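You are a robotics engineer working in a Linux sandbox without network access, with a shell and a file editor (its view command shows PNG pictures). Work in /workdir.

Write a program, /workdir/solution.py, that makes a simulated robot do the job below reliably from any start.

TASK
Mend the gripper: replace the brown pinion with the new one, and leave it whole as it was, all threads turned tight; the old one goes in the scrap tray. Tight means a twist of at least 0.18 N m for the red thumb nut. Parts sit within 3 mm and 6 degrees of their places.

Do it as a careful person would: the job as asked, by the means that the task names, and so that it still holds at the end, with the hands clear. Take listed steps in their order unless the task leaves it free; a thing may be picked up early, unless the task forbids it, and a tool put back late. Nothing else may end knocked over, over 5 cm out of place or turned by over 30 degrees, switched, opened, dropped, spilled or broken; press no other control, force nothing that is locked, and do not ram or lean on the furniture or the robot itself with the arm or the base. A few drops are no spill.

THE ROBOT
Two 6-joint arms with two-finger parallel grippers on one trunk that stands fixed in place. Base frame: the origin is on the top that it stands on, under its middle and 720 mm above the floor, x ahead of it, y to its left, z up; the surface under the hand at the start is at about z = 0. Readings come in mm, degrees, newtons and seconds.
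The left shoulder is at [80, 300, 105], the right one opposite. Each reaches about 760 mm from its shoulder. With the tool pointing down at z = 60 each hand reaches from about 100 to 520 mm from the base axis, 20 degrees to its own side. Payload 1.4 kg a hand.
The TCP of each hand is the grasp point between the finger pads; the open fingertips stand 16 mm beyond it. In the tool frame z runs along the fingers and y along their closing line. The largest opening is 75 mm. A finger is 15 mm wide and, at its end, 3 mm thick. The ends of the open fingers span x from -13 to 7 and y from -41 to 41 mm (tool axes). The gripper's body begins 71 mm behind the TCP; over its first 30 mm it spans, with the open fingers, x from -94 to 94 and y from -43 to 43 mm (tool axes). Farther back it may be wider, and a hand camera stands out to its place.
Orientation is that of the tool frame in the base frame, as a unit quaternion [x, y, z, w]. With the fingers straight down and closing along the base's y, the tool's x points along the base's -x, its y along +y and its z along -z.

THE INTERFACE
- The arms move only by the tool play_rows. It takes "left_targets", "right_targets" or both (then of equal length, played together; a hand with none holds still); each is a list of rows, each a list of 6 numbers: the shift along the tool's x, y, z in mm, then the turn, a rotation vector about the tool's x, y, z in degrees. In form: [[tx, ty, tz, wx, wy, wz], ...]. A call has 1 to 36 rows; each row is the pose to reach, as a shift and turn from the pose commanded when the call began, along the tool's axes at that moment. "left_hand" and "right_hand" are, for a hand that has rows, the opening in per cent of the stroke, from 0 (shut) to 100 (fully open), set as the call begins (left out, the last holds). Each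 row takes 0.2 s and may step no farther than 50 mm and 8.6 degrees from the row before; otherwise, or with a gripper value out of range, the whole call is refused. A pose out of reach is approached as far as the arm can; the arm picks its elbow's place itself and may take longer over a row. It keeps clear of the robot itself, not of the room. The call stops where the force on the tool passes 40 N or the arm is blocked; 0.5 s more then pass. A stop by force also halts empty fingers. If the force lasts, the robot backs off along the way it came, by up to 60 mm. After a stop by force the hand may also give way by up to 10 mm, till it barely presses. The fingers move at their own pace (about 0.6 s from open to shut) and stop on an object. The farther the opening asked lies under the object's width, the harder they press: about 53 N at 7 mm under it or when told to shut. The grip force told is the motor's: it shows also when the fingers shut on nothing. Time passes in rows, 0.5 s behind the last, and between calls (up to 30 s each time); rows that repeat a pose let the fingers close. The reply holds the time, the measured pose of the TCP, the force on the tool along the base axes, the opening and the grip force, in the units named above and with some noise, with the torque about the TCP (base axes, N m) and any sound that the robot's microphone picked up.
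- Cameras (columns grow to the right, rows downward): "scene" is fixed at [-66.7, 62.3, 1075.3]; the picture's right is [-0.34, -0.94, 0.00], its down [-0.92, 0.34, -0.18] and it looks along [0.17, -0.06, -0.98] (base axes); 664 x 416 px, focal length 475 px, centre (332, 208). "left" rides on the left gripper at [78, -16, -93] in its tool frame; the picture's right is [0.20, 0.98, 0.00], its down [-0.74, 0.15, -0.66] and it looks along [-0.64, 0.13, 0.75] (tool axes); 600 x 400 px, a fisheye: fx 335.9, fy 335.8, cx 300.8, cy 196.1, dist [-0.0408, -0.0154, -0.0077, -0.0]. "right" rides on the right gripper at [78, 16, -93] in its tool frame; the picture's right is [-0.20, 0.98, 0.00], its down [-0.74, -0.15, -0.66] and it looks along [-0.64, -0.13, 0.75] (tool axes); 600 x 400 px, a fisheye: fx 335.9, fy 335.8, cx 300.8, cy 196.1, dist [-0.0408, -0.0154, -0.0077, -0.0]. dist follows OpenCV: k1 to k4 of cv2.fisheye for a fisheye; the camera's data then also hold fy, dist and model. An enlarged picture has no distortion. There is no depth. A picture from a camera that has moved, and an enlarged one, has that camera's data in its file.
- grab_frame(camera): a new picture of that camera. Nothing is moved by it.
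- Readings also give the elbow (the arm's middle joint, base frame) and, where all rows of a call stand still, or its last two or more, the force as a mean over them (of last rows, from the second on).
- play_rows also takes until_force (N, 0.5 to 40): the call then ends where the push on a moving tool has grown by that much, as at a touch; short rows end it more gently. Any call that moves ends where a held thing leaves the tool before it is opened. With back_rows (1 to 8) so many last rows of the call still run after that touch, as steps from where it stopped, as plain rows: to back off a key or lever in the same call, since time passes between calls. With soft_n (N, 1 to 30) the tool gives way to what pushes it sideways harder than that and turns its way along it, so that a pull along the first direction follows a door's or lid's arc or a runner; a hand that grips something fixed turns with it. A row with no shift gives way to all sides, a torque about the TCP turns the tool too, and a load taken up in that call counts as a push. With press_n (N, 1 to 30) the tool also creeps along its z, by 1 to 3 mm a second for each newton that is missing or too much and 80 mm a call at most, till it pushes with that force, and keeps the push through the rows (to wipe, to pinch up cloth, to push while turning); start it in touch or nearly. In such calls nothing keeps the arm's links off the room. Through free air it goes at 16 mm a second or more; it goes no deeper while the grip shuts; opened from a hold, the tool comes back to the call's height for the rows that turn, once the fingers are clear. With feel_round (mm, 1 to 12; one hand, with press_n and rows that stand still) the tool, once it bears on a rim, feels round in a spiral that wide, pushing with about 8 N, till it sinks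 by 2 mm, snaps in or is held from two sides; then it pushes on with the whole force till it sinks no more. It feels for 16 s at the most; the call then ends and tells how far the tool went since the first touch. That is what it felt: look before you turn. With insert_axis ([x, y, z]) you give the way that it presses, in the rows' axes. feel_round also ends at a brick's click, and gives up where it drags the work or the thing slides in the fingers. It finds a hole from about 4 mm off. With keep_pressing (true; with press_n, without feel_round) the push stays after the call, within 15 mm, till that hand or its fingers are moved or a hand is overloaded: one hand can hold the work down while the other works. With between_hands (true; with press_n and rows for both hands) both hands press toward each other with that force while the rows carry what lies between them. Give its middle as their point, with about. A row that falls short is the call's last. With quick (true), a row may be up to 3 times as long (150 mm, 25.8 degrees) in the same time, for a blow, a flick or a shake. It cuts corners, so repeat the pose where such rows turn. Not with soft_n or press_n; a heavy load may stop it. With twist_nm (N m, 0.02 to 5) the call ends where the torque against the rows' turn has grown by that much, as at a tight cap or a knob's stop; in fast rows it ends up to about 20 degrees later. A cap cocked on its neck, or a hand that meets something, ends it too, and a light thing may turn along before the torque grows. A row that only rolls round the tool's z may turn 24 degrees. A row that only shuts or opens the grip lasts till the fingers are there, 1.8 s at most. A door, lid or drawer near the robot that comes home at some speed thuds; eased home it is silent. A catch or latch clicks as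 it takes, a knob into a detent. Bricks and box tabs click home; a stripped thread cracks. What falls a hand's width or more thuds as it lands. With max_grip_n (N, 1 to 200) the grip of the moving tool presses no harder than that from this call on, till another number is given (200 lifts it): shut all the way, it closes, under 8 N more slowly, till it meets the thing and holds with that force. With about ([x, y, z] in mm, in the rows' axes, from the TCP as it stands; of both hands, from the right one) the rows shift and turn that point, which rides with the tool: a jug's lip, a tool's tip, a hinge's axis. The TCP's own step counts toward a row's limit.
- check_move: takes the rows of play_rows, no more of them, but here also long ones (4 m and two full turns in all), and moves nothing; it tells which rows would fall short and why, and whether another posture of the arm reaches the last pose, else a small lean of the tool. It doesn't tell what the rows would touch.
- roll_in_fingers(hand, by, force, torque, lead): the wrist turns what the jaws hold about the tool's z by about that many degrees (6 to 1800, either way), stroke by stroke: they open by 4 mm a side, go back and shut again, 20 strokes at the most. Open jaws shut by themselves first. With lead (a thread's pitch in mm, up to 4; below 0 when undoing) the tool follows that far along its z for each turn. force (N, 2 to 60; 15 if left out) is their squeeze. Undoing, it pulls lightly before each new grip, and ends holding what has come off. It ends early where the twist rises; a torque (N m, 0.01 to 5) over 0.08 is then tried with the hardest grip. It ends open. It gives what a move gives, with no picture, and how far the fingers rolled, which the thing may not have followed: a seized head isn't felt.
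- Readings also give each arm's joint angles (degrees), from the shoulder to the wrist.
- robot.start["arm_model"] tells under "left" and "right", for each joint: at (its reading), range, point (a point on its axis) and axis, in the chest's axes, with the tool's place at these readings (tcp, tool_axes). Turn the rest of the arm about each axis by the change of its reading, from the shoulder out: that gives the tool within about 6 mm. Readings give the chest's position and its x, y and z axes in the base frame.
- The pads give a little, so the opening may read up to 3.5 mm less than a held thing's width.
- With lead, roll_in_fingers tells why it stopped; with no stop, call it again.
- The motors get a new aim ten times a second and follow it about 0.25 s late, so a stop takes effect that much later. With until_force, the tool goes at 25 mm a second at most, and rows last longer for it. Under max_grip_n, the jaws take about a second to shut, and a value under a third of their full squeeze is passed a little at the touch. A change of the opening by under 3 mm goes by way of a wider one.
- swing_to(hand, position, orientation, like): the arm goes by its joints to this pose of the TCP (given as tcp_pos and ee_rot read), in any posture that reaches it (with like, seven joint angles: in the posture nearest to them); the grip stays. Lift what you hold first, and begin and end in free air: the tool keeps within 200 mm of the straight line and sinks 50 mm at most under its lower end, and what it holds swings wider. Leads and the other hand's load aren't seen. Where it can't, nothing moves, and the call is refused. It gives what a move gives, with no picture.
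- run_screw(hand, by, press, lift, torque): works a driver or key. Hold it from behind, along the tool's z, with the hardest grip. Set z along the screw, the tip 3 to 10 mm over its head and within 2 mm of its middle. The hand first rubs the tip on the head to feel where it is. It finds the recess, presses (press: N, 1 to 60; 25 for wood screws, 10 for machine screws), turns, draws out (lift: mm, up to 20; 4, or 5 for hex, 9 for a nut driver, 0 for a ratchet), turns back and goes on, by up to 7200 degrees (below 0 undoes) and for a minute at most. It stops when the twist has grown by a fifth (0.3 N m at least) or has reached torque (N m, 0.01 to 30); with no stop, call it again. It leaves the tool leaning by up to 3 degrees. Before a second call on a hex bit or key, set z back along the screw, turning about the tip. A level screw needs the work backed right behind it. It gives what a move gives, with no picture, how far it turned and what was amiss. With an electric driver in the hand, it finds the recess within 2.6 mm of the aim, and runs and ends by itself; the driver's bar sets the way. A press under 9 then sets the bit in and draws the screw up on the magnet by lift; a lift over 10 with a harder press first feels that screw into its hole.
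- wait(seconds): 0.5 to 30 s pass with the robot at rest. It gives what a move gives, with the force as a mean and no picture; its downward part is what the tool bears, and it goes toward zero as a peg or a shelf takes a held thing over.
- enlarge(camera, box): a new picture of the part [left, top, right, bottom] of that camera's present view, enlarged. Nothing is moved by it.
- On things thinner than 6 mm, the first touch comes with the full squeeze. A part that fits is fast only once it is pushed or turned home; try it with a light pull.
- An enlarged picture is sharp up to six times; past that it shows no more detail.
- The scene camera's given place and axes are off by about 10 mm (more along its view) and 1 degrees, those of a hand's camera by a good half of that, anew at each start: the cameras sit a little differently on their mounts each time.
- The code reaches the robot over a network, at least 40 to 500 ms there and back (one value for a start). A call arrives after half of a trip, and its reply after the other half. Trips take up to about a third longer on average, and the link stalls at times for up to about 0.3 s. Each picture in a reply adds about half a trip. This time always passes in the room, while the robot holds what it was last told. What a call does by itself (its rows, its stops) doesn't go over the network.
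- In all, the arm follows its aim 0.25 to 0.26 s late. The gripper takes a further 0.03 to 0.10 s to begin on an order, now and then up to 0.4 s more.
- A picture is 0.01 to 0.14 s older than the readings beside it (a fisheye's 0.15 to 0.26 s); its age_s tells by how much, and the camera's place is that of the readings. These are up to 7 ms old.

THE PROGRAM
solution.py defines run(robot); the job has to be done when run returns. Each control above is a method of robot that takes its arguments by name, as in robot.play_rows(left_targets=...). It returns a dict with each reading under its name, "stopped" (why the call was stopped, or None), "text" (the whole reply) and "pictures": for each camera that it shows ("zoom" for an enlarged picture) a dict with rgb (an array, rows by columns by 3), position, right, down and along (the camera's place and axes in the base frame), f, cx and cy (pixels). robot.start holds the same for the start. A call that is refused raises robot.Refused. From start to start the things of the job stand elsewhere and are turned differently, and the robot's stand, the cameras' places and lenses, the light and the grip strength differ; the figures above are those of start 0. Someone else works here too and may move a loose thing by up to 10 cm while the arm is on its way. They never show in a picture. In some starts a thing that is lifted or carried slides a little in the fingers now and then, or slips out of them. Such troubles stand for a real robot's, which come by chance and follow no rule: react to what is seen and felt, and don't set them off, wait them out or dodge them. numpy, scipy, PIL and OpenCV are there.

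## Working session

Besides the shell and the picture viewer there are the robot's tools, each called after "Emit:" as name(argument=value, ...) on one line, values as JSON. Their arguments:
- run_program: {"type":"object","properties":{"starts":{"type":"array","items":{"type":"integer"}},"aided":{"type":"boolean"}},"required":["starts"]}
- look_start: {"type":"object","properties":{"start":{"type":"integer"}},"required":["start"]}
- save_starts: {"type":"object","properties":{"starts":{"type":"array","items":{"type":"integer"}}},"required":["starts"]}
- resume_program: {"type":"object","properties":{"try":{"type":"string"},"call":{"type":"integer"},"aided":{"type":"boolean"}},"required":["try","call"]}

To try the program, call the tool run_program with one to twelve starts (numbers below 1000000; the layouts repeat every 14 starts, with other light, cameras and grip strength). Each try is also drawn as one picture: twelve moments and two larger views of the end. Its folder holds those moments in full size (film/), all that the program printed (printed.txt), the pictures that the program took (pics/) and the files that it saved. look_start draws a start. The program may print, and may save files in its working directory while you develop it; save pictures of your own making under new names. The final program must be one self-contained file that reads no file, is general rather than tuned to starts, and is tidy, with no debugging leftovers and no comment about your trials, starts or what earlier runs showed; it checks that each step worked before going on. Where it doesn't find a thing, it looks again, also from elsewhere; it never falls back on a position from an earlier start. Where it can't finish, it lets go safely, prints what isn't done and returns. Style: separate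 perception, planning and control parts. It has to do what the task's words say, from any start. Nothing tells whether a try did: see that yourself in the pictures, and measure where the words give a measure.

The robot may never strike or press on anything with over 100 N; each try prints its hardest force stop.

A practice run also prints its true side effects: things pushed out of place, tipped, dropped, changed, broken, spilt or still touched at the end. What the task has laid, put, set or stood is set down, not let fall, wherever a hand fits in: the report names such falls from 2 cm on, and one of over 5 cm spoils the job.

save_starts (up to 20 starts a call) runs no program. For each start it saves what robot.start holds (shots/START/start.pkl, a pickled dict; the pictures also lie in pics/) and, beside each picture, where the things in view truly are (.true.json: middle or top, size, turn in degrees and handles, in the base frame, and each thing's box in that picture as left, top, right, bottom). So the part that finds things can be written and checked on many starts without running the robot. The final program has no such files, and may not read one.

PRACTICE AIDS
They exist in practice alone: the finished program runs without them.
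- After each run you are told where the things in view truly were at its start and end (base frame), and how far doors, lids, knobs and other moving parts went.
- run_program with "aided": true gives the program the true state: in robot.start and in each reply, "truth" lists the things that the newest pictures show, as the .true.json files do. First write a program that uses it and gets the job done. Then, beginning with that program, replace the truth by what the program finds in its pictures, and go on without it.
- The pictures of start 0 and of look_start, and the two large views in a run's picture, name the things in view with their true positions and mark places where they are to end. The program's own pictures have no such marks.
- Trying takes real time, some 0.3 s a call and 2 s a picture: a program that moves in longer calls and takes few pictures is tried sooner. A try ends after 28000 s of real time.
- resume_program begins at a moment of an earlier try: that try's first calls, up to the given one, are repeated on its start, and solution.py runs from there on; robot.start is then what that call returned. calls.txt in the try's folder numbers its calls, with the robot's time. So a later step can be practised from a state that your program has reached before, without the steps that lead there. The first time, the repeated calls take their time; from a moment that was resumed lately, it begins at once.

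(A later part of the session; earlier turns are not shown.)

```bash
cd /workdir && cat src/e_finding.py
```

```text
from d_kinematics import *  # DEV
from harness import note, tstr  # DEV


# =============================================================================
# Perception: what stands where on the bench
# =============================================================================

def patches(view, camera, colour, height, size):
    """Level poses, long side along x, of the patches of a colour that have about this size at this height."""
    mask = cv2.morphologyEx(view.mask(colour).astype(np.uint8), cv2.MORPH_CLOSE, np.ones((3, 3), np.uint8))
    if colour == "dark":    # the blurred outline of any light thing passes for dark
        mask = cv2.morphologyEx(mask, cv2.MORPH_OPEN, np.ones((7, 7), np.uint8))
    found = []
    for outline in cv2.findContours(mask, cv2.RETR_EXTERNAL, cv2.CHAIN_APPROX_NONE)[0]:
        rays = view.rays(outline[:, 0]) @ camera[:3, :3].T
        if len(rays) < 16 or rays[:, 2].max() > -0.3:
            continue
        points = camera[:2, 3] + rays[:, :2] * (height - camera[2, 3]) / rays[:, 2:]
        (x, y), sides, angle = cv2.minAreaRect(points.astype(np.float32))
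        shares = np.sort(sides)[::-1] / size
        if shares.min() > 0.65 and shares.max() < 1.6:
            found.append(flat(x, y, 0, angle + 90 * (sides[1] > sides[0])))
    return found


def guesses_by_colour(view, camera, kind):
    """Where things of a kind may stand, each with the turns that are worth trying."""
    turns = {NUT: (0, 15, 30), NEW_PINION: range(0, 30, 10), OLD_PINION: range(0, 30, 10)}.get(kind, (-6, 0, 6))
    middle = flat(*-(kind.shape.corners.max(0) + kind.shape.corners.min(0))[:2] / 2)
    found = [patch for colour in kind.colours for patch in patches(view, camera, colour, kind.face, kind.size)]
    if kind is JAW:
        return [(patch @ flat(yaw=turn) @ middle, range(-40, 41, 10)) for patch in found for turn in range(0, 360, 90)]
    return [(patch, turns) for patch in found]


def guesses_by_nuts(view, camera):
    """Where the whole gripper may stand, from pairs of red nuts."""
    spots = [patch[:2, 3] for patch in patches(view, camera, "red", COVER_TOP + NUT.face, NUT.size)]
    return [(flat(*(a + b) / 2, 0, np.degrees(np.arctan2(*(a - b)[::-1]))), (-4, 0, 4))
            for i, a in enumerate(spots) for b in spots[:i] if abs(np.linalg.norm(a - b) - 2 * STUD_X) < 22]


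def guesses_nearby(view, camera, shape, last, screen):
    """Where a thing that has no colour of its own may have been pushed to."""
    found = search_shape(view, shape, inverse(camera) @ levelled(last), screen, 120, range(-90, 90, 9), most=3)
    return [(levelled(camera @ placed), (-4, 0, 4)) for placed in found]


def colour_share(view, kind, placed, screen):
    """How much of what should show of a thing has its colour."""
    points = apply(placed, kind.filling[:300])
    points = points[view.contains(view.project(points)) & ~screen.hides(np.zeros(3), points)]
    return float(np.any([view.shows(colour, points) for colour in kind.tints], 0).mean()) if len(points) else 0.0


def merit_of(view, kind, fit, screen):
    """A fit's score, marked down where little of the thing shows, or little of its colour."""
    whole = len(open_edges(view, kind.shape, fit.placed)[0])
    return fit.score * min(fit.count / max(0.45 * whole, 30), colour_share(view, kind, fit.placed, screen) / 0.45, 1)


def identify(view, kind, shape, placed, screen, span, turns, spread):
    """Locate a shape; of a pinion's teeth, tell which way the square hole lies."""
    fit = locate_shape(view, shape, placed, screen, span, turns, spread)
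    if kind in (OLD_PINION, NEW_PINION):
        turned = [fit_shape(view, shape, fit.placed @ flat(yaw=turn), screen, spread, reaches=(3, 2, 2))
                  for turn in (-30, 0, 30)]
        fit = max(turned, key=lambda other: other.score)
    return fit


class Sight:
    """A whole picture of a hand's camera, with the joint readings that place it."""

    def __init__(self, view, calibration, joints, play, opening):
        self.view, self.calibration, self.joints, self.play, self.opening = view, calibration, joints, play, opening

    @property
    def camera(self):
        return self.calibration.tool(self.joints, self.play) @ self.calibration.mount()

    @property
    def screen(self):
        return hand_shape(self.opening).placed(inverse(self.calibration.mount()))


class Thing:
    """A thing of the job and what is known of it. A part has a seat in the gripper's frame."""

    def __init__(self, name, kind, seat=None, seated=True):
        self.name, self.kind, self.seat = name, kind, seat
        self.fitted = seat if seated else None      # in the gripper's frame, while it is in there
        self.in_hand = None                         # in the tool frame, while it is held
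        self.pose = None                            # in the base frame, while it stands by itself
        self.width = kind.width                     # between the fingers, as it was last gripped
        self.grip = next(iter(kind.grips), None)    # with which it goes into the gripper, or comes out
        self.done = False

    @property
    def shape(self):
        return self.kind.shape


class Site:
    """The things of the job, and a map of what the hand has to keep clear of."""

    CELL, ORIGIN, CELLS = 5.0, np.array([-400.0, -1000.0]), (260, 400)
    DOUBT = 25.0        # how far off an arm may see things before it is calibrated
    STEEPEST = 1.9      # whatever isn't known may rise this steeply from the edge of the bare bench

    def __init__(self):
        self.body, self.tray = Thing("gripper", BODY), Thing("scrap tray", TRAY)
        self.old = Thing("brown pinion", OLD_PINION, flat(z=FLOOR))
        self.new = Thing("new pinion", NEW_PINION, flat(z=FLOOR), seated=False)
        self.jaws = [Thing("jaw", JAW, flat(0, 0, FLOOR, yaw)) for yaw in (0, 180)]
        self.cover = Thing("cover", COVER, flat(z=COVER_FOOT))
        self.nuts = [Thing("thumb nut", NUT, flat(x, 0, COVER_TOP)) for x in (STUD_X, -STUD_X)]
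        self.parts = [self.old, self.new, *self.jaws, self.cover, *self.nuts]
        self.home = None    # where the gripper stood when it was last found
        self.leaflet = None
        self.bare = np.zeros(self.CELLS, bool)
        self.grid = np.stack(np.indices(self.CELLS), -1) * self.CELL + self.ORIGIN

    @property
    def held(self):
        return next((part for part in self.parts if part.in_hand is not None), None)

    def assembly(self, without=None):
        """The body and the parts that are in it, as one shape."""
        return sum((part.shape.placed(part.fitted) for part in self.parts
                    if part.fitted is not None and part is not without), self.body.shape)

    def shape_of(self, thing):
        return self.assembly() if thing is self.body else thing.shape

    def pose_of(self, thing):
        return thing.pose if thing.fitted is None else self.body.pose @ thing.fitted

    def in_tray(self, points, margin=0.0):
        """Which points lie over the tray."""
        if self.tray.pose is None:
            return np.zeros(np.shape(points)[:-1], bool)
        return (np.abs(apply(inverse(self.tray.pose), points)[..., :2]) < TRAY.shape.corners.max(0)[:2] + margin).all(-1)

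    def strays(self):
        """The loose parts that don't stand upright on the bench, the topmost first."""
        loose = [part for part in self.parts if part.pose is not None and not part.done]
        return sorted((part for part in loose if tilt_of(part.pose) > 10 or part.pose[2, 3] > 3),
                      key=lambda part: -apply(part.pose, part.kind.middle)[2])

    def standing(self, without=None):
        """The shapes, in the base frame, of all that stands on the bench."""
        return [(self.assembly(without) if thing is self.body else thing.shape).placed(thing.pose)
                for thing in (self.body, self.tray, *self.parts) if thing.pose is not None and thing is not without]

    def cells(self, points):
        index = np.round((np.asarray(points)[..., :2] - self.ORIGIN) / self.CELL).astype(int)
        return tuple(np.moveaxis(np.clip(index, 0, np.array(self.CELLS) - 1), -1, 0))

    def _cover(self, layer, points, value):
        hull = cv2.convexHull(np.stack(self.cells(points)[::-1], 1).astype(np.int32))
        np.maximum(layer, cv2.fillConvexPoly(np.zeros_like(layer), hull, value), out=layer)

    def map_bench(self, sights, doubt=0.0):
        """Mark as bare what the sights show so and the ground under the known things, but for a doubtful margin."""
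        points = at_height(self.grid.reshape(-1, 2), 0)
        bare = np.zeros(self.CELLS, np.uint8)
        for shape in self.standing():
            self._cover(bare, shape.corners, 1)
        bare = cv2.dilate(bare, self.disc(10 + doubt))
        for sight in sights:
            camera = sight.camera
            near = np.linalg.norm(points - camera[:3, 3], axis=1) < 2 * camera[2, 3]
            seen = sight.view.shows("bench", apply(inverse(camera), points)) & near
            bare |= cv2.morphologyEx(seen.reshape(self.CELLS).astype(np.uint8), cv2.MORPH_OPEN, np.ones((3, 3), np.uint8))
        self.bare |= cv2.erode(cv2.morphologyEx(bare, cv2.MORPH_CLOSE, np.ones((3, 3), np.uint8)), self.disc(doubt)) > 0

    def find_leaflet(self):
        """Lay the leaflet's footprint in the notch that it leaves in the bare bench behind the gripper."""
        depth, half, _ = LEAFLET.corners.max(0)
        offsets = at_height(np.stack(np.indices((131, 131)), -1).reshape(-1, 2) - 65, 0) * self.CELL
        near = (np.linalg.norm(self.grid - self.body.pose[:2, 3], axis=2) < 450) & (self.grid[..., 0] > 180)
        found = []
        for yaw in np.arange(-35, 35, 1.5):
            back, across, _ = apply(flat(yaw=-yaw), offsets).T
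            within = np.abs(across) < half
            before = within & (-30 < back) & (back < 0)
            pattern = before + np.where(within, -1, 0.3) * ((0 < back) & (back < depth) & (np.abs(across) < half + 30))
            scores = cv2.filter2D(self.bare.astype(np.float32), -1, pattern.reshape(131, 131), borderType=cv2.BORDER_CONSTANT)
            cell = np.unravel_index(np.argmax(scores * near), self.CELLS)
            found.append((scores[cell] / before.sum(), *self.grid[cell], yaw))
        score, x, y, yaw = max(found)
        note('   leaflet %.2f' % score, x, y, yaw)  # DEV
        self.leaflet = flat(x, y, 0, yaw) @ flat(-6) if score > 0.5 else None

    def disc(self, radius):
        cells = 2 * int(radius / self.CELL) + 1
        return cv2.getStructuringElement(cv2.MORPH_ELLIPSE, (cells, cells))

    def surrounded(self, shape, placed, sight):
        """The share of open ground round a thing; a drawing on the leaflet has little."""
        half = np.abs(shape.corners[:, :2]).max(0) + 20
        ring = circle(1, count=48)
        ring = apply(placed, at_height(half * ring / np.abs(ring).max(1, keepdims=True), 0))
        return float((self.bare[self.cells(ring)] | sight.view.shows("bench", apply(inverse(sight.camera), ring))).mean())

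    def spot(self, thing, sights, least=0.5):
        """Where the sights show a thing most surely, and with more than the least merit; else None."""
        shape = self.shape_of(thing)
        twins = [self.pose_of(part) for part in self.parts if part.kind is thing.kind and part is not thing
                 and (part.pose is not None or part.fitted is not None)]
        best, most = None, least
        for sight in sights:
            view, camera, screen = sight.view, sight.camera, sight.screen
            guesses = guesses_by_colour(view, camera, thing.kind)
            if thing is self.body:
                guesses += guesses_by_nuts(view, camera)
            if "grey" in thing.kind.colours and thing.pose is not None:
                guesses += guesses_nearby(view, camera, shape, thing.pose, screen)
            for guess, turns in guesses:
                ground = self.surrounded(shape, guess, sight)
                if ground < 0.55 or any(distance(guess, twin) < 22 for twin in twins):
                    continue
                placed = inverse(camera) @ guess
                fit = identify(view, thing.kind, shape, placed, screen, 8, turns, (10, 10, 10, 3, 3, 8))
                shown = fit.count / max(len(visible_edges(view, shape, fit.placed)[0]), 15)
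                merit = fit.score * min(ground / 0.8, shown / 0.8, 1) * view.contains(view.project(fit.placed[:3, 3]))
                note('   spot', thing.name, '%.2f s%.2f n%d g%.2f' % (merit, fit.score, fit.count, ground), (camera @ fit.placed)[:3, 3])  # DEV
                if merit > most:
                    best, most = levelled(camera @ fit.placed), merit
            view.forget()
        if best is not None and thing.seat is not None and self.in_tray(best[:3, 3]):
            best = flat(z=TRAY_FLOOR) @ best
        return best if best is None or thing.pose is None else thing.kind.nearest(best, thing.pose)

    def heights(self, without=None):
        """How high each cell of the bench may be built up."""
        inward = cv2.distanceTransform((~self.bare).astype(np.uint8), cv2.DIST_L2, 5) * self.CELL
        if self.leaflet is not None:
            back, across, _ = apply(inverse(self.leaflet), at_height(self.grid.reshape(-1, 2), 0)).T
            depth, half, _ = LEAFLET.corners.max(0) + 10
            inward = np.maximum(inward, (back * (back < depth) * (np.abs(across) < half)).reshape(self.CELLS))
        layer = np.minimum(self.STEEPEST * inward, 270).astype(np.float32)
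        for shape in self.standing(without):
            top = shape.corners[:, 2].max()
            for level in np.unique(np.minimum(np.ceil(shape.corners[:, 2] / 8) * 8, top)):
                self._cover(layer, shape.corners[shape.corners[:, 2] > level - 8], float(level))
        return layer


class Traces:
    """What a picture shows of a part that may lie anyhow. Points and poses are in the camera's frame."""

    TURNS = Rotation.random(4000, random_state=1).as_matrix().astype(np.float32)

    def __init__(self, site, part, view, camera, hand):
        self.site, self.kind, self.view, self.camera, self.hand = site, part.kind, view, camera, hand
        others = [(thing.kind.tints, thing.shape.placed(site.pose_of(thing))) for thing in (site.body, site.tray, *site.parts)
                  if thing is not part and (thing.pose is not None or thing.fitted is not None)]
        if site.leaflet is not None:    # its lower margin is blank
            others += [(("grey", "light"), LEAFLET.placed(site.leaflet)), (COLOURS, LEAFLET.placed(site.leaflet @ flat(20, 0, 40)))]
        self.open = cv2.dilate(site.bare.astype(np.uint8), site.disc(0 if "grey" in part.kind.tints else 45)) > 0
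        self.alike = {colour: sum((shape for colours, shape in others if colour in colours), Shape()).placed(inverse(camera))
                      for colour in part.kind.tints}

    def evidence(self, points):
        """For each point, how much the picture speaks for (up to 1) or against (down to -1) the part's being before it."""
        view, eye = self.view, np.zeros(3)
        drop = np.minimum(points @ self.camera[2, :3], -1e-3)
        ground = points * (-self.camera[2, 3] / drop)[:, None]
        values = np.where(view.shows("bench", points), -1.0, -0.1)
        for colour, alike in self.alike.items():
            own = view.shows(colour, points)
            news = self.open[self.site.cells(apply(self.camera, ground[own]))] & ~alike.hides(eye, ground[own], 3.0)
            values[own] = np.maximum(values[own], news)
        return values * (view.contains(view.project(points)) & ~self.hand.hides(eye, points, 1.5))

    def place(self, last, reach):
        """Where, within reach of its last place, the most of the part shows: a level pose; None if too little does."""
        site, kind = self.site, self.kind
        near = np.linalg.norm(site.grid - last[:2, 3], axis=2) < reach + kind.radius
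        found = np.zeros(site.CELLS, np.float32)
        found[near] = self.evidence(apply(inverse(self.camera), at_height(site.grid[near], kind.middle[2]))) > 0
        found = cv2.morphologyEx(found, cv2.MORPH_OPEN, np.ones((2, 2), np.uint8))
        density = cv2.GaussianBlur(found, (0, 0), 0.6 * kind.radius / site.CELL)
        cell = np.unravel_index(np.argmax(density), site.CELLS)
        note('   traces %.2f' % density[cell], site.grid[cell])  # DEV
        return flat(*site.grid[cell]) if density[cell] > 0.1 else None

    def outlines(self, middle, turns, cells):
        """For each turn, where near middle the part's outline covers the most evidence, and how much that is."""
        kind, frame, far = self.kind, facing(middle, middle), np.linalg.norm(middle)
        cell, half, shift = kind.radius / cells, int(1.2 * cells), 10
        side = 2 * half + 1
        marks = (np.stack(np.indices((side + 2 * shift,) * 2), -1).reshape(-1, 2) - half - shift) * cell
        field = self.evidence(apply(frame, at_height(marks, 0))).reshape(side + 2 * shift, -1)
        windows = np.lib.stride_tricks.sliding_window_view(field.astype(np.float32), (side, side)).reshape(-1, side * side)
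        points, scores = (kind.filling - kind.middle).astype(np.float32), []
        for some in np.array_split(frame[:3, :3].T.astype(np.float32) @ turns, len(turns) // 200 + 1):
            x, y, z = (some @ points.T).transpose(1, 0, 2)
            row, column = (np.clip(np.rint(u * far / (far + z) / cell), -half, half).astype(int) + half for u in (x, y))
            covered = np.zeros((len(some), side * side), np.float32)
            np.put_along_axis(covered, row * side + column, 1, 1)
            scores.append(covered @ windows.T)
        scores = np.vstack(scores)
        shifts = (np.stack(np.unravel_index(scores.argmax(1), (2 * shift + 1,) * 2), 1) - shift) * cell
        poses = np.tile(np.eye(4), (len(turns), 1, 1))
        poses[:, :3, :3], poses[:, :3, 3] = turns, apply(frame, at_height(shifts, 0)) - turns @ kind.middle
        return poses, scores.max(1) * cell ** 2

    def guesses(self, middle, most=10):
        """Poses that are unlike each other and worth a fit, for the part's middle at about that place."""
        turns = self.TURNS
        if self.kind not in (NUT, JAW):     # of a flat part, the face that shows is taken for the top
            turns = turns[turns[:, :, 2] @ middle < 0]
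        poses, scores = self.outlines(middle, turns, 12)
        found = []
        for placed in poses[np.argsort(-scores)[:150]]:
            if len(found) < most and all(angle_between(self.kind.nearest(placed, other), other) > 22 for other in found):
                found.append(placed)
        return found

    def fit(self, guesses, screen):
        """The best fit from these guesses, by its edges and its colour."""
        view, kind = self.view, self.kind
        stencil, fits = view.stencil(kind.tints), []
        for placed in guesses:
            fits.append(fit_shape(view, kind.shape, placed, screen, (8,) * 6))
            for reaches in ((40, 25), (16, 10, 7)):
                placed = fit_shape(stencil, contour(view, kind.shape, placed, screen), placed, None, (25,) * 6, None, reaches).placed
            fits.append(fit_shape(view, kind.shape, placed, screen, (8,) * 6))
        fits.sort(key=lambda fit: merit_of(view, kind, fit, screen))
        fits = [identify(view, kind, kind.shape, fit.placed, screen, 3, (-15, 0, 15), (6, 6, 6, 8, 8, 8)) for fit in fits[-3:]]
        return max(fits, key=lambda fit: merit_of(view, kind, fit, screen))
```

```bash
cd /workdir && cat src/f_arm.py src/g_planning.py
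```

```text
from e_finding import *  # DEV


# =============================================================================
# Control: moving one soft arm
# =============================================================================

class Setback(Exception):
    """A step did not work."""


class OutOfReach(Setback):
    """The hand can't get at a thing in any of the ways tried."""


class Arm:
    """Moves one arm to true poses, making up for the friction that holds each joint short of its aim."""

    FULL_OPENING = 75.0
    STIFFNESS = np.radians([80, 80, 80, 10, 10, 10])    # N m for each degree between a joint and its aim
    SCATTER = 0.15      # degrees by which a joint's resting place varies

    def __init__(self, robot, side):
        self.robot, self.side = robot, side
        self.chain = Chain(robot.start, side)
        self.calibration = Calibration(self.chain, side)
        self.lens = View(robot.start["pictures"][side])
        self.joints, self.play = self.chain.rest.copy(), 0.0
        self._read(robot.start)
        self.aim = self.joints.copy()
        self.friction = np.array([0.25, 0.5, 0.55, 0.4, 0.35, 0.42])
        self.doubt = np.tile(np.diag([0.4, 0.08]) ** 2, (6, 1, 1))    # per joint: of aim and friction

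    # ---- readings

    def _set_joints(self, joints):
        self.play = float(np.clip(self.play + (joints[0] - self.joints[0]) / 0.16, -1, 1))
        self.joints = joints

    def _read(self, reply):
        self.reply = reply
        self.opening = reply[self.side + "_gripper_width"]
        joints = np.array(reply[self.side + "_joint angles"])[self.chain.used]
        read = pose(reply[self.side + "_tcp_pos"], Rotation.from_quat(reply[self.side + "_ee_rot"]).as_rotvec(True))
        weight = np.array([12.0, 12, 12, 20, 20, 20])
        jacobian = self.chain.jacobian(joints) * weight[:, None]
        error = difference(read, self.chain.forward(joints)) * weight
        self._set_joints(joints + np.linalg.solve(jacobian.T @ jacobian + 900 * np.eye(6), jacobian.T @ error))

    @property
    def tool(self):
        return self.calibration.tool(self.joints, self.play)

    @property
    def camera(self):
        return self.tool @ self.calibration.mount()

    @property
    def force(self):
        return np.array(self.reply.get(self.side + "_mean force", self.reply[self.side + "_force"]))

    @property
    def squeeze(self):
        return self.reply[self.side + "_gripper_force"]

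    @property
    def twist(self):
        """The torque against a clockwise turn of the hand, less the last joint's friction."""
        return self.reply[self.side + "_ft_torque"][2] - self.friction[5] * self.STIFFNESS[5]

    def gap_to(self, target):
        return float(np.linalg.norm(target[:3, 3] - self.tool[:3, 3]))

    def snap(self, points=None):
        """A picture from the hand's camera: whole, or enlarged round the given points."""
        if points is None:
            picture = self.robot.grab_frame(camera=self.side)["pictures"][self.side]
        else:
            pixels = self.lens.project(apply(inverse(self.camera), points))
            middle, half = (pixels.max(0) + pixels.min(0)) / 2, np.maximum(np.ptp(pixels, axis=0) / 2 + 6, 65)
            low = np.clip(middle - half, 0, FISHEYE_SIZE - 130)
            high = np.clip(middle + half, low + 130, FISHEYE_SIZE)
            picture = self.robot.enlarge(camera=self.side, box=[int(v) for v in (*low, *high)])["pictures"]["zoom"]
        view = View(picture)
        joints = self.chain.solve(view.given @ inverse(CAMERA_MOUNT[self.side]), self.joints)
        if joints is not None:
            self._set_joints(joints)
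        return view

    # ---- single calls

    def joints_for(self, target, near=None):
        return self.chain.solve(target, near, self.calibration.tool)

    def can_follow(self, path):
        """How many of these joint readings the robot would reach, one after the other."""
        start = inverse(self.chain.forward(self.aim))
        rows = np.array([six(start @ self.chain.forward(joints)) for joints in path[:36]])
        for last, row in zip(rows, rows[1:]):
            if np.linalg.norm(row[3:] - last[3:]) > 180:    # past half a turn, go on the same way round
                row[3:] -= 360 * unit(row[3:])
        verdict = self.robot.check_move(**{self.side + "_targets": rows.tolist()}).get(self.side + " hand would fall short")
        return int(re.search(r"\d+", verdict)[0]) - 1 if verdict else len(path)

    def _rows_for(self, aims, pace):
        """Rows that lead through the aims, with more put in where a step would be too long."""
        start, rows, last = inverse(self.chain.forward(self.aim)), [], self.aim
        for aim in aims:
            step = difference(self.chain.forward(aim), self.chain.forward(last)) / pace
            count = int(max(np.linalg.norm(step[:3]) / 45, np.linalg.norm(step[3:]) / 8)) + 1
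            rows += [six(start @ self.chain.forward(last + (aim - last) * (i + 1) / count)) for i in range(count)]
            last = aim
        return np.array(rows).tolist()

    def play_aims(self, aims, opening=None, free=True, **options):
        """Play the joint aims as rows; free says that the hand touches nothing."""
        arguments = {self.side + "_targets": self._rows_for(aims, 3 if options.get("quick") else 1), **options}
        if opening is not None:
            arguments[self.side + "_hand"] = float(np.clip(100 * opening / self.FULL_OPENING, 0, 100))
        before = self.joints
        self._read(self.robot.play_rows(**arguments))
        if self.reply["stopped"] or "approached as far as" in self.reply["text"]:
            self.aim = self.joints.copy()
            self.doubt[:, 0, 0], self.doubt[:, 0, 1], self.doubt[:, 1, 0] = 1.0, 0.0, 0.0
            raise Setback(f"the arm stopped ({self.reply['stopped'] or 'out of reach'})")
        turned = self._last_turns([self.aim, *aims], self.joints - before)
        self.aim = np.array(aims[-1], float)
        self.doubt[:, 0, 0] += 0.02 ** 2 + (0.003 * np.abs(self.joints - before).max()) ** 2
        if free:
            self._learn_friction(turned)

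    def _last_turns(self, aims, moved):
        """How far each joint has turned since it last reversed."""
        run, reversed_ = np.zeros(6), np.zeros(6, bool)
        for step in np.diff(aims, axis=0):
            reverses = run * step < 0
            run, reversed_ = np.where(reverses, step, run + step), reversed_ | reverses
        return np.where(reversed_, np.sign(run) * np.maximum(np.abs(run) - 2 * self.friction - 0.2, 0), moved)

    def _learn_friction(self, moved):
        """A joint that has turned rests short of its aim by its friction, which tells of both."""
        for i in np.flatnonzero(np.abs(moved) > 0.15):
            slope = np.array([1.0, -np.sign(moved[i])])
            gain = self.doubt[i] @ slope / (slope @ self.doubt[i] @ slope + self.SCATTER ** 2)
            surprise = self.joints[i] - slope @ (self.aim[i], self.friction[i])
            self.aim[i] += gain[0] * surprise
            self.friction[i] += gain[1] * surprise
            self.doubt[i] -= np.outer(gain, slope @ self.doubt[i])

    def pause(self):
        self.play_aims([self.aim] * 2, free=False)

    def grip(self, opening, force=40, expected=None):
        """Set the opening and wait for the fingers, with the aims back on the joints so that none of them creeps."""
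        self.play_aims([self.joints.copy()] * 4, opening, free=False, max_grip_n=force)
        for _ in range(5):
            before = self.opening
            if abs(before - (expected or opening)) < 1.3:
                break
            self.pause()
            if abs(self.opening - before) < 0.3:
                break

    def shut_on(self, width, force=40):
        """Shut the fingers; whether they hold something of about that width."""
        self.grip(0, force, width)
        return abs(self.opening - width) < 3.5

    # ---- moves

    def leads(self, path):
        """Aims that draw the joints along a path, each ahead of its joint by the friction."""
        aims, lead, last = [], self.aim - self.joints, self.joints
        for joints in path:
            step = joints - last
            lead = lead + (self.friction * np.sign(step) - lead) * np.clip(np.abs(step) / 0.08, 0, 1)
            aims.append(joints + lead)
            last = joints
        return aims

    def follow(self, path, opening=None, free=True, **options):
        """Go along a path of joint readings, one row each."""
        for first in range(0, len(path), 24):
            aims = self.leads(path[first:first + 24])
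            self.play_aims(aims + aims[-1:], opening, free, **options)
            opening = None

    def line(self, target, step=25.0):
        """Joint readings along the straight line to the target."""
        start, path, joints = self.tool, [], self.joints
        change = six(inverse(start) @ target)
        count = int(np.ceil(max(np.linalg.norm(change[:3]) / step, np.linalg.norm(change[3:]) / 6.5, 1)))
        for i in range(1, count + 1):
            joints = self.joints_for(start @ unsix(change * i / count), joints)
            if not self.chain.within_limits(joints, 1.2):
                raise Setback("a pose was out of reach")
            path.append(joints)
        return path

    def move(self, target, step=25.0, **options):
        self.follow(self.line(target, step), **options)

    def swing(self, goal, **options):
        """Go to joint readings, all joints together."""
        if goal is None:
            raise Setback("a pose was out of reach")
        shares = np.linspace(0, 1, 13)
        poses = [self.chain.forward(self.joints + (goal - self.joints) * share) for share in shares]
        steps = np.array([difference(a, b) for a, b in zip(poses, poses[1:])])
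        count = int(np.ceil(12 * max(np.linalg.norm(steps[:, :3], axis=1).max() / 32,
                                     np.linalg.norm(steps[:, 3:], axis=1).max() / 6.5, 0.05)))
        self.follow([self.joints + (goal - self.joints) * (i + 1) / count for i in range(count)], **options)

    def settle(self, target, point=(0, 0, 0), across=0.4, height=0.8, turn=0.6, tries=8):
        """Nudge few joints at a time till a point of the tool is within these bounds of the target."""
        scale = 1 / np.array([across, across, height, turn, turn, turn])
        for attempt in range(tries + 1):
            error = difference(target, self.tool, point) * scale
            if max(np.linalg.norm(error[:2]), abs(error[2]), np.linalg.norm(error[3:])) < 1:
                return True
            if attempt == tries:
                return False
            step = self._best_nudge(self.chain.jacobian(self.joints, point) * scale[:, None], error)
            slack = np.zeros(6)
            slack[0] = 0.16 * (np.sign(step[0]) - self.play) * (step[0] != 0)
            lead = np.sign(step) * np.maximum(self.friction - 0.08, np.sign(step) * (self.aim - self.joints))
            self.play_aims([self.joints + step + slack + lead] * 2)

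    def _best_nudge(self, jacobian, error):
        """The joint steps that promise the least error, given that every joint that turns adds scatter."""
        best, least = np.zeros(6), np.inf
        for choice in range(1, 64):
            turning = np.array([choice >> i & 1 for i in range(6)], bool)
            part = jacobian[:, turning]
            step = np.linalg.solve(part.T @ part + 0.2 * np.eye(turning.sum()), part.T @ error)
            cost = ((error - part @ step) ** 2).sum() + 0.07 ** 2 * (part ** 2).sum() + 0.2 * step @ step
            if cost < least:
                best, least = np.zeros(6), cost
                best[turning] = step
        return best

    def lean_on(self, joints, force):
        """What to add to the aims so that the fingertips push with a force (N, base axes)."""
        return np.degrees(force @ self.chain.jacobian(joints, (0, 0, 11))[:3]) / 1000 / self.STIFFNESS
from f_arm import *  # DEV


# =============================================================================
# Planning: ways, grips and places to put things
# =============================================================================

def between(stops, step):
    """Joint readings from stop to stop, no joint turning by more than step at a time."""
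    path = []
    for first, second in zip(stops, stops[1:]):
        count = int(np.abs(second - first).max() / step) + 1
        path += [first + (second - first) * (i + 1) / count for i in range(count)]
    return path


class Planner:
    MARGIN = 12.0           # kept free round obstacles
    COMFORT = (175, 320)    # distances from the arm's foot at which the hand is free to turn
    LEAN = 42.0             # the most that the hand leans to pick something up

    def __init__(self, arm, site):
        self.arm, self.chain, self.site = arm, arm.chain, site

    def heights(self, without=None):
        """The site's heights with the camera's pole and the arms' feet."""
        layer = self.site.heights(without)
        for centre, radius, height in (((0, 0), 50, 60), ((0, 0), 25, 400),
                                       (self.chain.foot * (1, -1), 65, 400), (self.chain.foot, 70, 5)):
            inside = np.linalg.norm(self.site.grid - centre, axis=2) < radius
            layer[inside] = np.maximum(layer[inside], height)
        return layer

    def obstacles(self, without=None):
        return cv2.dilate(self.heights(without), self.site.disc(self.MARGIN))

    def clearance(self, layer, tool, points):
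        """How far the lowest of these points of the tool stays above the obstacles."""
        placed = apply(tool, points)
        ground = layer[self.site.cells(placed)]
        return float((placed[:, 2] - ground).min(where=ground > 0, initial=100))

    def raised(self, tool, height, radius=np.inf):
        """Joint readings for the tool at another height, drawn in to a radius, leaning out as little as it must."""
        outward = self.chain.outward(tool[:3, 3])
        position = np.r_[self.chain.foot, height] + outward * min(self.chain.radius(tool[:3, 3]), radius)
        for lean in range(0, 70, 5):
            target = pose(position, lean * np.cross(outward, (0, 0, 1))) @ pose(-tool[:3, 3]) @ tool
            joints = self.arm.joints_for(target)
            if self.chain.within_limits(joints, 3):
                return joints
        return None

    def shrugged(self, height):
        """Joint readings, well within their limits, with the hand lifted to a height by the shoulder alone."""
        joints = np.clip(self.arm.joints, *(self.chain.limits + (5, -5)).T)
        while self.arm.calibration.tool(joints)[2, 3] < height and joints[1] > self.chain.limits[1, 0] + 10:
            joints = joints - np.eye(6)[1]
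        return joints

    def hover(self, tool, gap):
        """Joint readings for the tool backed off along its own axis."""
        backed = tool @ flat(z=-gap)
        return self.raised(backed, backed[2, 3])

    def route(self, goal, opening):
        """Joint readings that lead straight up, across by the lowest way that is clear, and down to the goal's."""
        arm, held = self.arm, self.site.held
        points = hand_points(opening)
        if held:
            points = np.vstack([points, apply(held.in_hand, held.shape.outline())])
        ends = arm.tool, arm.calibration.tool(goal)
        layer = np.maximum(self.obstacles(), JAW_HEIGHT if distance(*ends) > 40 else 1)
        best, least = [goal], np.inf
        for extra in (0, 10, 20, 35, 50, 70, 95, 125, 160, 200):
            height = min(end[2, 3] for end in ends) + extra
            up, down = (self.raised(end, height) if end[2, 3] < height - 1 else joints
                        for end, joints in zip(ends, (arm.joints, goal)))
            for radius in (np.inf, 240, 180):
                drawn = [self.raised(end, max(height, end[2, 3]), radius) for end in ends
                         if self.chain.radius(end[:3, 3]) > radius]
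                stops = [up, *drawn, down]
                if any(joints is None for joints in stops):
                    continue
                rooms = np.array([self.clearance(layer, arm.calibration.tool(joints), points)
                                  for joints in [up] + between(stops, 3)])
                cost = (np.clip(10 - rooms, 0, 60) ** 2).sum() + 0.3 * extra
                if cost < least:
                    best, least = stops[up is arm.joints:] + [goal] * (down is not goal), cost
                if rooms.min() > 10:
                    return best
        note('   route: least cost %.0f' % least)  # DEV
        return best

    def passable(self, stops):
        """Whether the robot would go through these joint readings without meeting itself."""
        path = between([self.arm.joints, *stops], 22)
        return self.arm.can_follow(path) == len(path)

    def reachable(self, tool, gap, opening):
        """Whether the robot gets there from the hover, with some room to spare toward its own foot."""
        joints, hover = self.arm.joints_for(tool), self.hover(tool, gap)
        nearer = self.arm.joints_for(pose(-5 * self.chain.outward(tool[:3, 3])) @ tool, joints)
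        return hover is not None and nearer is not None and self.passable([*self.route(hover, opening), joints, nearer])

    def viewpoint(self, thing, turn, height):
        """Joint readings, heading that far from outward, at which the camera has a thing before it; or None."""
        calibration, (x, y, z) = self.arm.calibration, thing.pose[:3, 3]
        options = []
        for back in range(-30, 200, 20):
            joints = self.raised(hand_at(x, y, 0, self.chain.bearing((x, y)) + turn) @ flat(back), height)
            if joints is not None:
                seen = unit(apply(inverse(calibration.tool(joints) @ calibration.mount()), (x, y, z + thing.kind.face)))
                options.append((np.hypot(seen[0], seen[1] + 0.17), joints))
        options.sort(key=lambda option: option[0])
        return next((joints for miss, joints in options
                     if miss < 0.4 and self.passable(self.route(joints, self.arm.opening))), None)

    def choose(self, options, gap, without=None, tightest=np.inf):
        """Of (cost, tool pose, opening, label) options, the label of the best that the hand can take, or None.

        The hand's body may come into the margin round obstacles by as much as tightest.
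        """
        layer, ranked = self.obstacles(without), []
        points = hand_points(40)[hand_points(40)[:, 2] < -30]
        for cost, tool, opening, label in options:
            crowding = max(5 - self.clearance(layer, tool, points), 0)
            joints = self.arm.joints_for(tool) if crowding < tightest else None
            if self.chain.within_limits(joints, 4):
                ranked.append((cost + crowding + (abs(joints[5]) / 60) ** 2, tool, opening, label))
        ranked.sort(key=lambda option: option[0])
        ranked = ranked[:12] + ranked[12::len(ranked) // 30 + 1]
        return next((label for _, tool, opening, label in ranked if self.reachable(tool, gap, opening)), None)

    def neighbours(self, part):
        """All that stands near a loose part, as one shape."""
        return sum((shape for shape in self.site.standing(part)
                    if np.linalg.norm(shape.corners[:, :2] - part.pose[:2, 3], axis=1).min() < 200), Shape())

    def keeps_off(self, things, tool, opening):
        """Whether the hand touches neither the bench nor these things."""
        points = hand_points(opening)
        return (self.clears_bench(tool, opening) and not things.contains(apply(tool, finger_points(opening)), 1.0).any()
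                and not things.contains(apply(tool, points[points[:, 2] < -30]), 10.0).any())

    def grips_for(self, part, spare):
        """(cost, grip, width) for the ways in which the fingers can take a loose part as it lies.

        The cheapest are those after which the part can be stood upright.
        """
        kind, near, options = part.kind, self.neighbours(part), []
        for turn in kind.turns:
            for rank, (pinch, width) in enumerate(kind.other_grips):
                pinch = flat(yaw=turn) @ pinch
                lean, slant = tilt_of(part.pose @ pinch @ DOWN), tilt_of(pinch @ DOWN)
                for back in (0, 2, 4) if lean < self.LEAN else ():
                    grip = pinch @ flat(z=-back)
                    points = apply(grip, np.vstack([finger_points(width + 3), finger_points(width + spare)]))
                    if not kind.shape.contains(points, -0.3).any() and self.keeps_off(near, part.pose @ grip, width + spare):
                        righting = 0 if part is self.site.old else 0.4 * slant + 2 * max(slant - self.LEAN, 0)
                        grazing = 2 * max(3 - apply(part.pose, points)[:, 2].min(), 0)
                        options.append((righting + grazing + 0.3 * lean + 1.5 * back + 12 * rank / len(kind.other_grips),
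                                        grip, width))
                        break
        return sorted(options, key=lambda option: option[0])[:250]

    @staticmethod
    def clears_bench(tool, opening):
        points = hand_points(opening)
        return bool((apply(tool, points)[:, 2] > np.where(points[:, 2] > -60, 0.8, 7)).all())

    def stance(self, part):
        """The pose at the origin in which the held part can be set down: upright, or as nearly as the hand can lean."""
        grip = inverse(part.in_hand)
        slant, axis = tilt_of(grip @ DOWN), unit(np.cross(-grip[:3, 2], (0, 0, 1)))
        for tilt in np.arange(0, slant + 3, 3):
            stance = pose(turn=axis * tilt)
            stance[2, 3] = -apply(stance, part.shape.corners)[:, 2].min()
            if slant - tilt <= self.LEAN + 8 and self.clears_bench(stance @ grip, part.width + 10):
                break
        return stance

    def parking(self, part, avoid=(), shared=False):
        """A level pose on bare bench near the gripper, where the held part is easy to set down and to take up again.

        With shared, the other hand has to reach it too.
        """
        site, opening, stance = self.site, part.width + 16, self.stance(part)
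        grip, footprint = stance @ inverse(part.in_hand), apply(stance, part.kind.filling[:300])
        layer, points = self.obstacles(part), hand_points(opening)
        room = cv2.distanceTransform((self.heights(part) == 0).astype(np.uint8), cv2.DIST_L2, 5) * site.CELL
        spots = site.grid[::3, ::3].reshape(-1, 2)
        radii = np.linalg.norm(spots - self.chain.foot, axis=1)
        if shared:
            handy = np.maximum(radii, np.linalg.norm(spots - self.chain.foot * (1, -1), axis=1)) < self.COMFORT[1] + 60
        else:
            handy = radii < self.COMFORT[1]
        spots = spots[handy & (radii > self.COMFORT[0]) & (room[site.cells(spots)] > 25)]
        later = heading_of(part.grip) - heading_of(grip) if len(part.kind.turns) == 1 else 0
        options, feasible = [], {}
        for spot in spots:
            bearing, band = self.chain.bearing(spot), self.chain.radius(spot) // 15
            if abs(bearing) > 115 or any(np.linalg.norm(spot - other[:2, 3]) < 60 for other in avoid):
                continue
            way = np.linspace(site.body.pose[:2, 3], spot, 12)[3:]     # best not carried over other things
            crossing = sum(max(part.kind.radius + other.kind.radius - np.linalg.norm(way - other.pose[:2, 3], axis=1).min(), 0)
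                           for other in (site.tray, *site.parts) if other.pose is not None)
            for turn in (0, 40, -40, 70, -70, 90, -90, 110, -110):
                place = flat(*spot, 0, bearing + turn - heading_of(grip))
                if (band, turn) not in feasible:
                    feasible[band, turn] = self.chain.within_limits(self.arm.joints_for(place @ grip), 6)
                gap = room[site.cells(apply(place, footprint))].min()
                if feasible[band, turn] and gap > 14:
                    cost = (0.7 * distance(place, site.body.pose) + crossing + 0.25 * abs(turn)
                            + 10 * max(abs(wrap(turn + later)) - 95, 0) + 0.25 * max(55 - gap, 0) ** 2
                            + 20 * max(15 - self.clearance(layer, place @ grip, points), 0))
                    options.append((cost, place))
        options.sort(key=lambda option: option[0])
        for cost, place in options[:200:4]:
            if self.chain.within_limits(self.arm.joints_for(place @ grip), 5) and self.reachable(place @ grip, 35, opening):
                note('   parking', part.name, place[:2, 3], 'yaw %.0f cost %.0f stance %.0f lean %.0f' % (yaw_of(place), cost, tilt_of(stance), tilt_of(grip @ DOWN)))  # DEV
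                return place
        raise Setback(f"there is no room to put the {part.name} down")

    def sweep_of(self, axis, height, push):
        """The headings between which the hand, now over a nut, can turn round it at that height with a push (N)."""
        arm = self.arm
        bearing = self.chain.bearing(axis)
        start = bearing + wrap(heading_of(arm.tool) - bearing)
        x, y, _ = axis - 4 * self.chain.outward(axis)
        ends = []
        for way in (-1, 1):
            path, joints = [], arm.joints
            for heading in start + way * np.arange(0, 250, 8):
                joints = arm.joints_for(hand_at(x, y, height, heading), joints)
                if not self.chain.within_limits(joints, 6):
                    break
                path.append(joints)
            pushing = [joints + arm.lean_on(joints, push) for joints in path]
            count = min(arm.can_follow(path), arm.can_follow(pushing)) if path else 0
            ends.append(start + way * 8 * max(count - 1, 0))
        return ends

    def better_place(self):
        """Where to shift the gripper, at most 40 mm, if a nut is too near the arm's foot or too far; else None."""
        body = self.site.body.pose

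        def awkwardness(placed):
            radii = [self.chain.radius((placed @ nut.seat)[:3, 3]) for nut in self.site.nuts]
            return max(145 - min(radii), max(radii) - 380, 0)

        if awkwardness(body) < 8:
            return None
        room = cv2.distanceTransform((self.heights(self.site.body) == 0).astype(np.uint8), cv2.DIST_L2, 5)
        outline = self.site.body.shape.outline(30)
        places = [flat(x, y) @ body for radius in range(10, 41, 5) for x, y in circle(radius)]
        return min(places, key=lambda place: 3 * awkwardness(place) + distance(place, body)
                   + 4 * max(15 - self.site.CELL * room[self.site.cells(apply(place, outline))].min(), 0))
```

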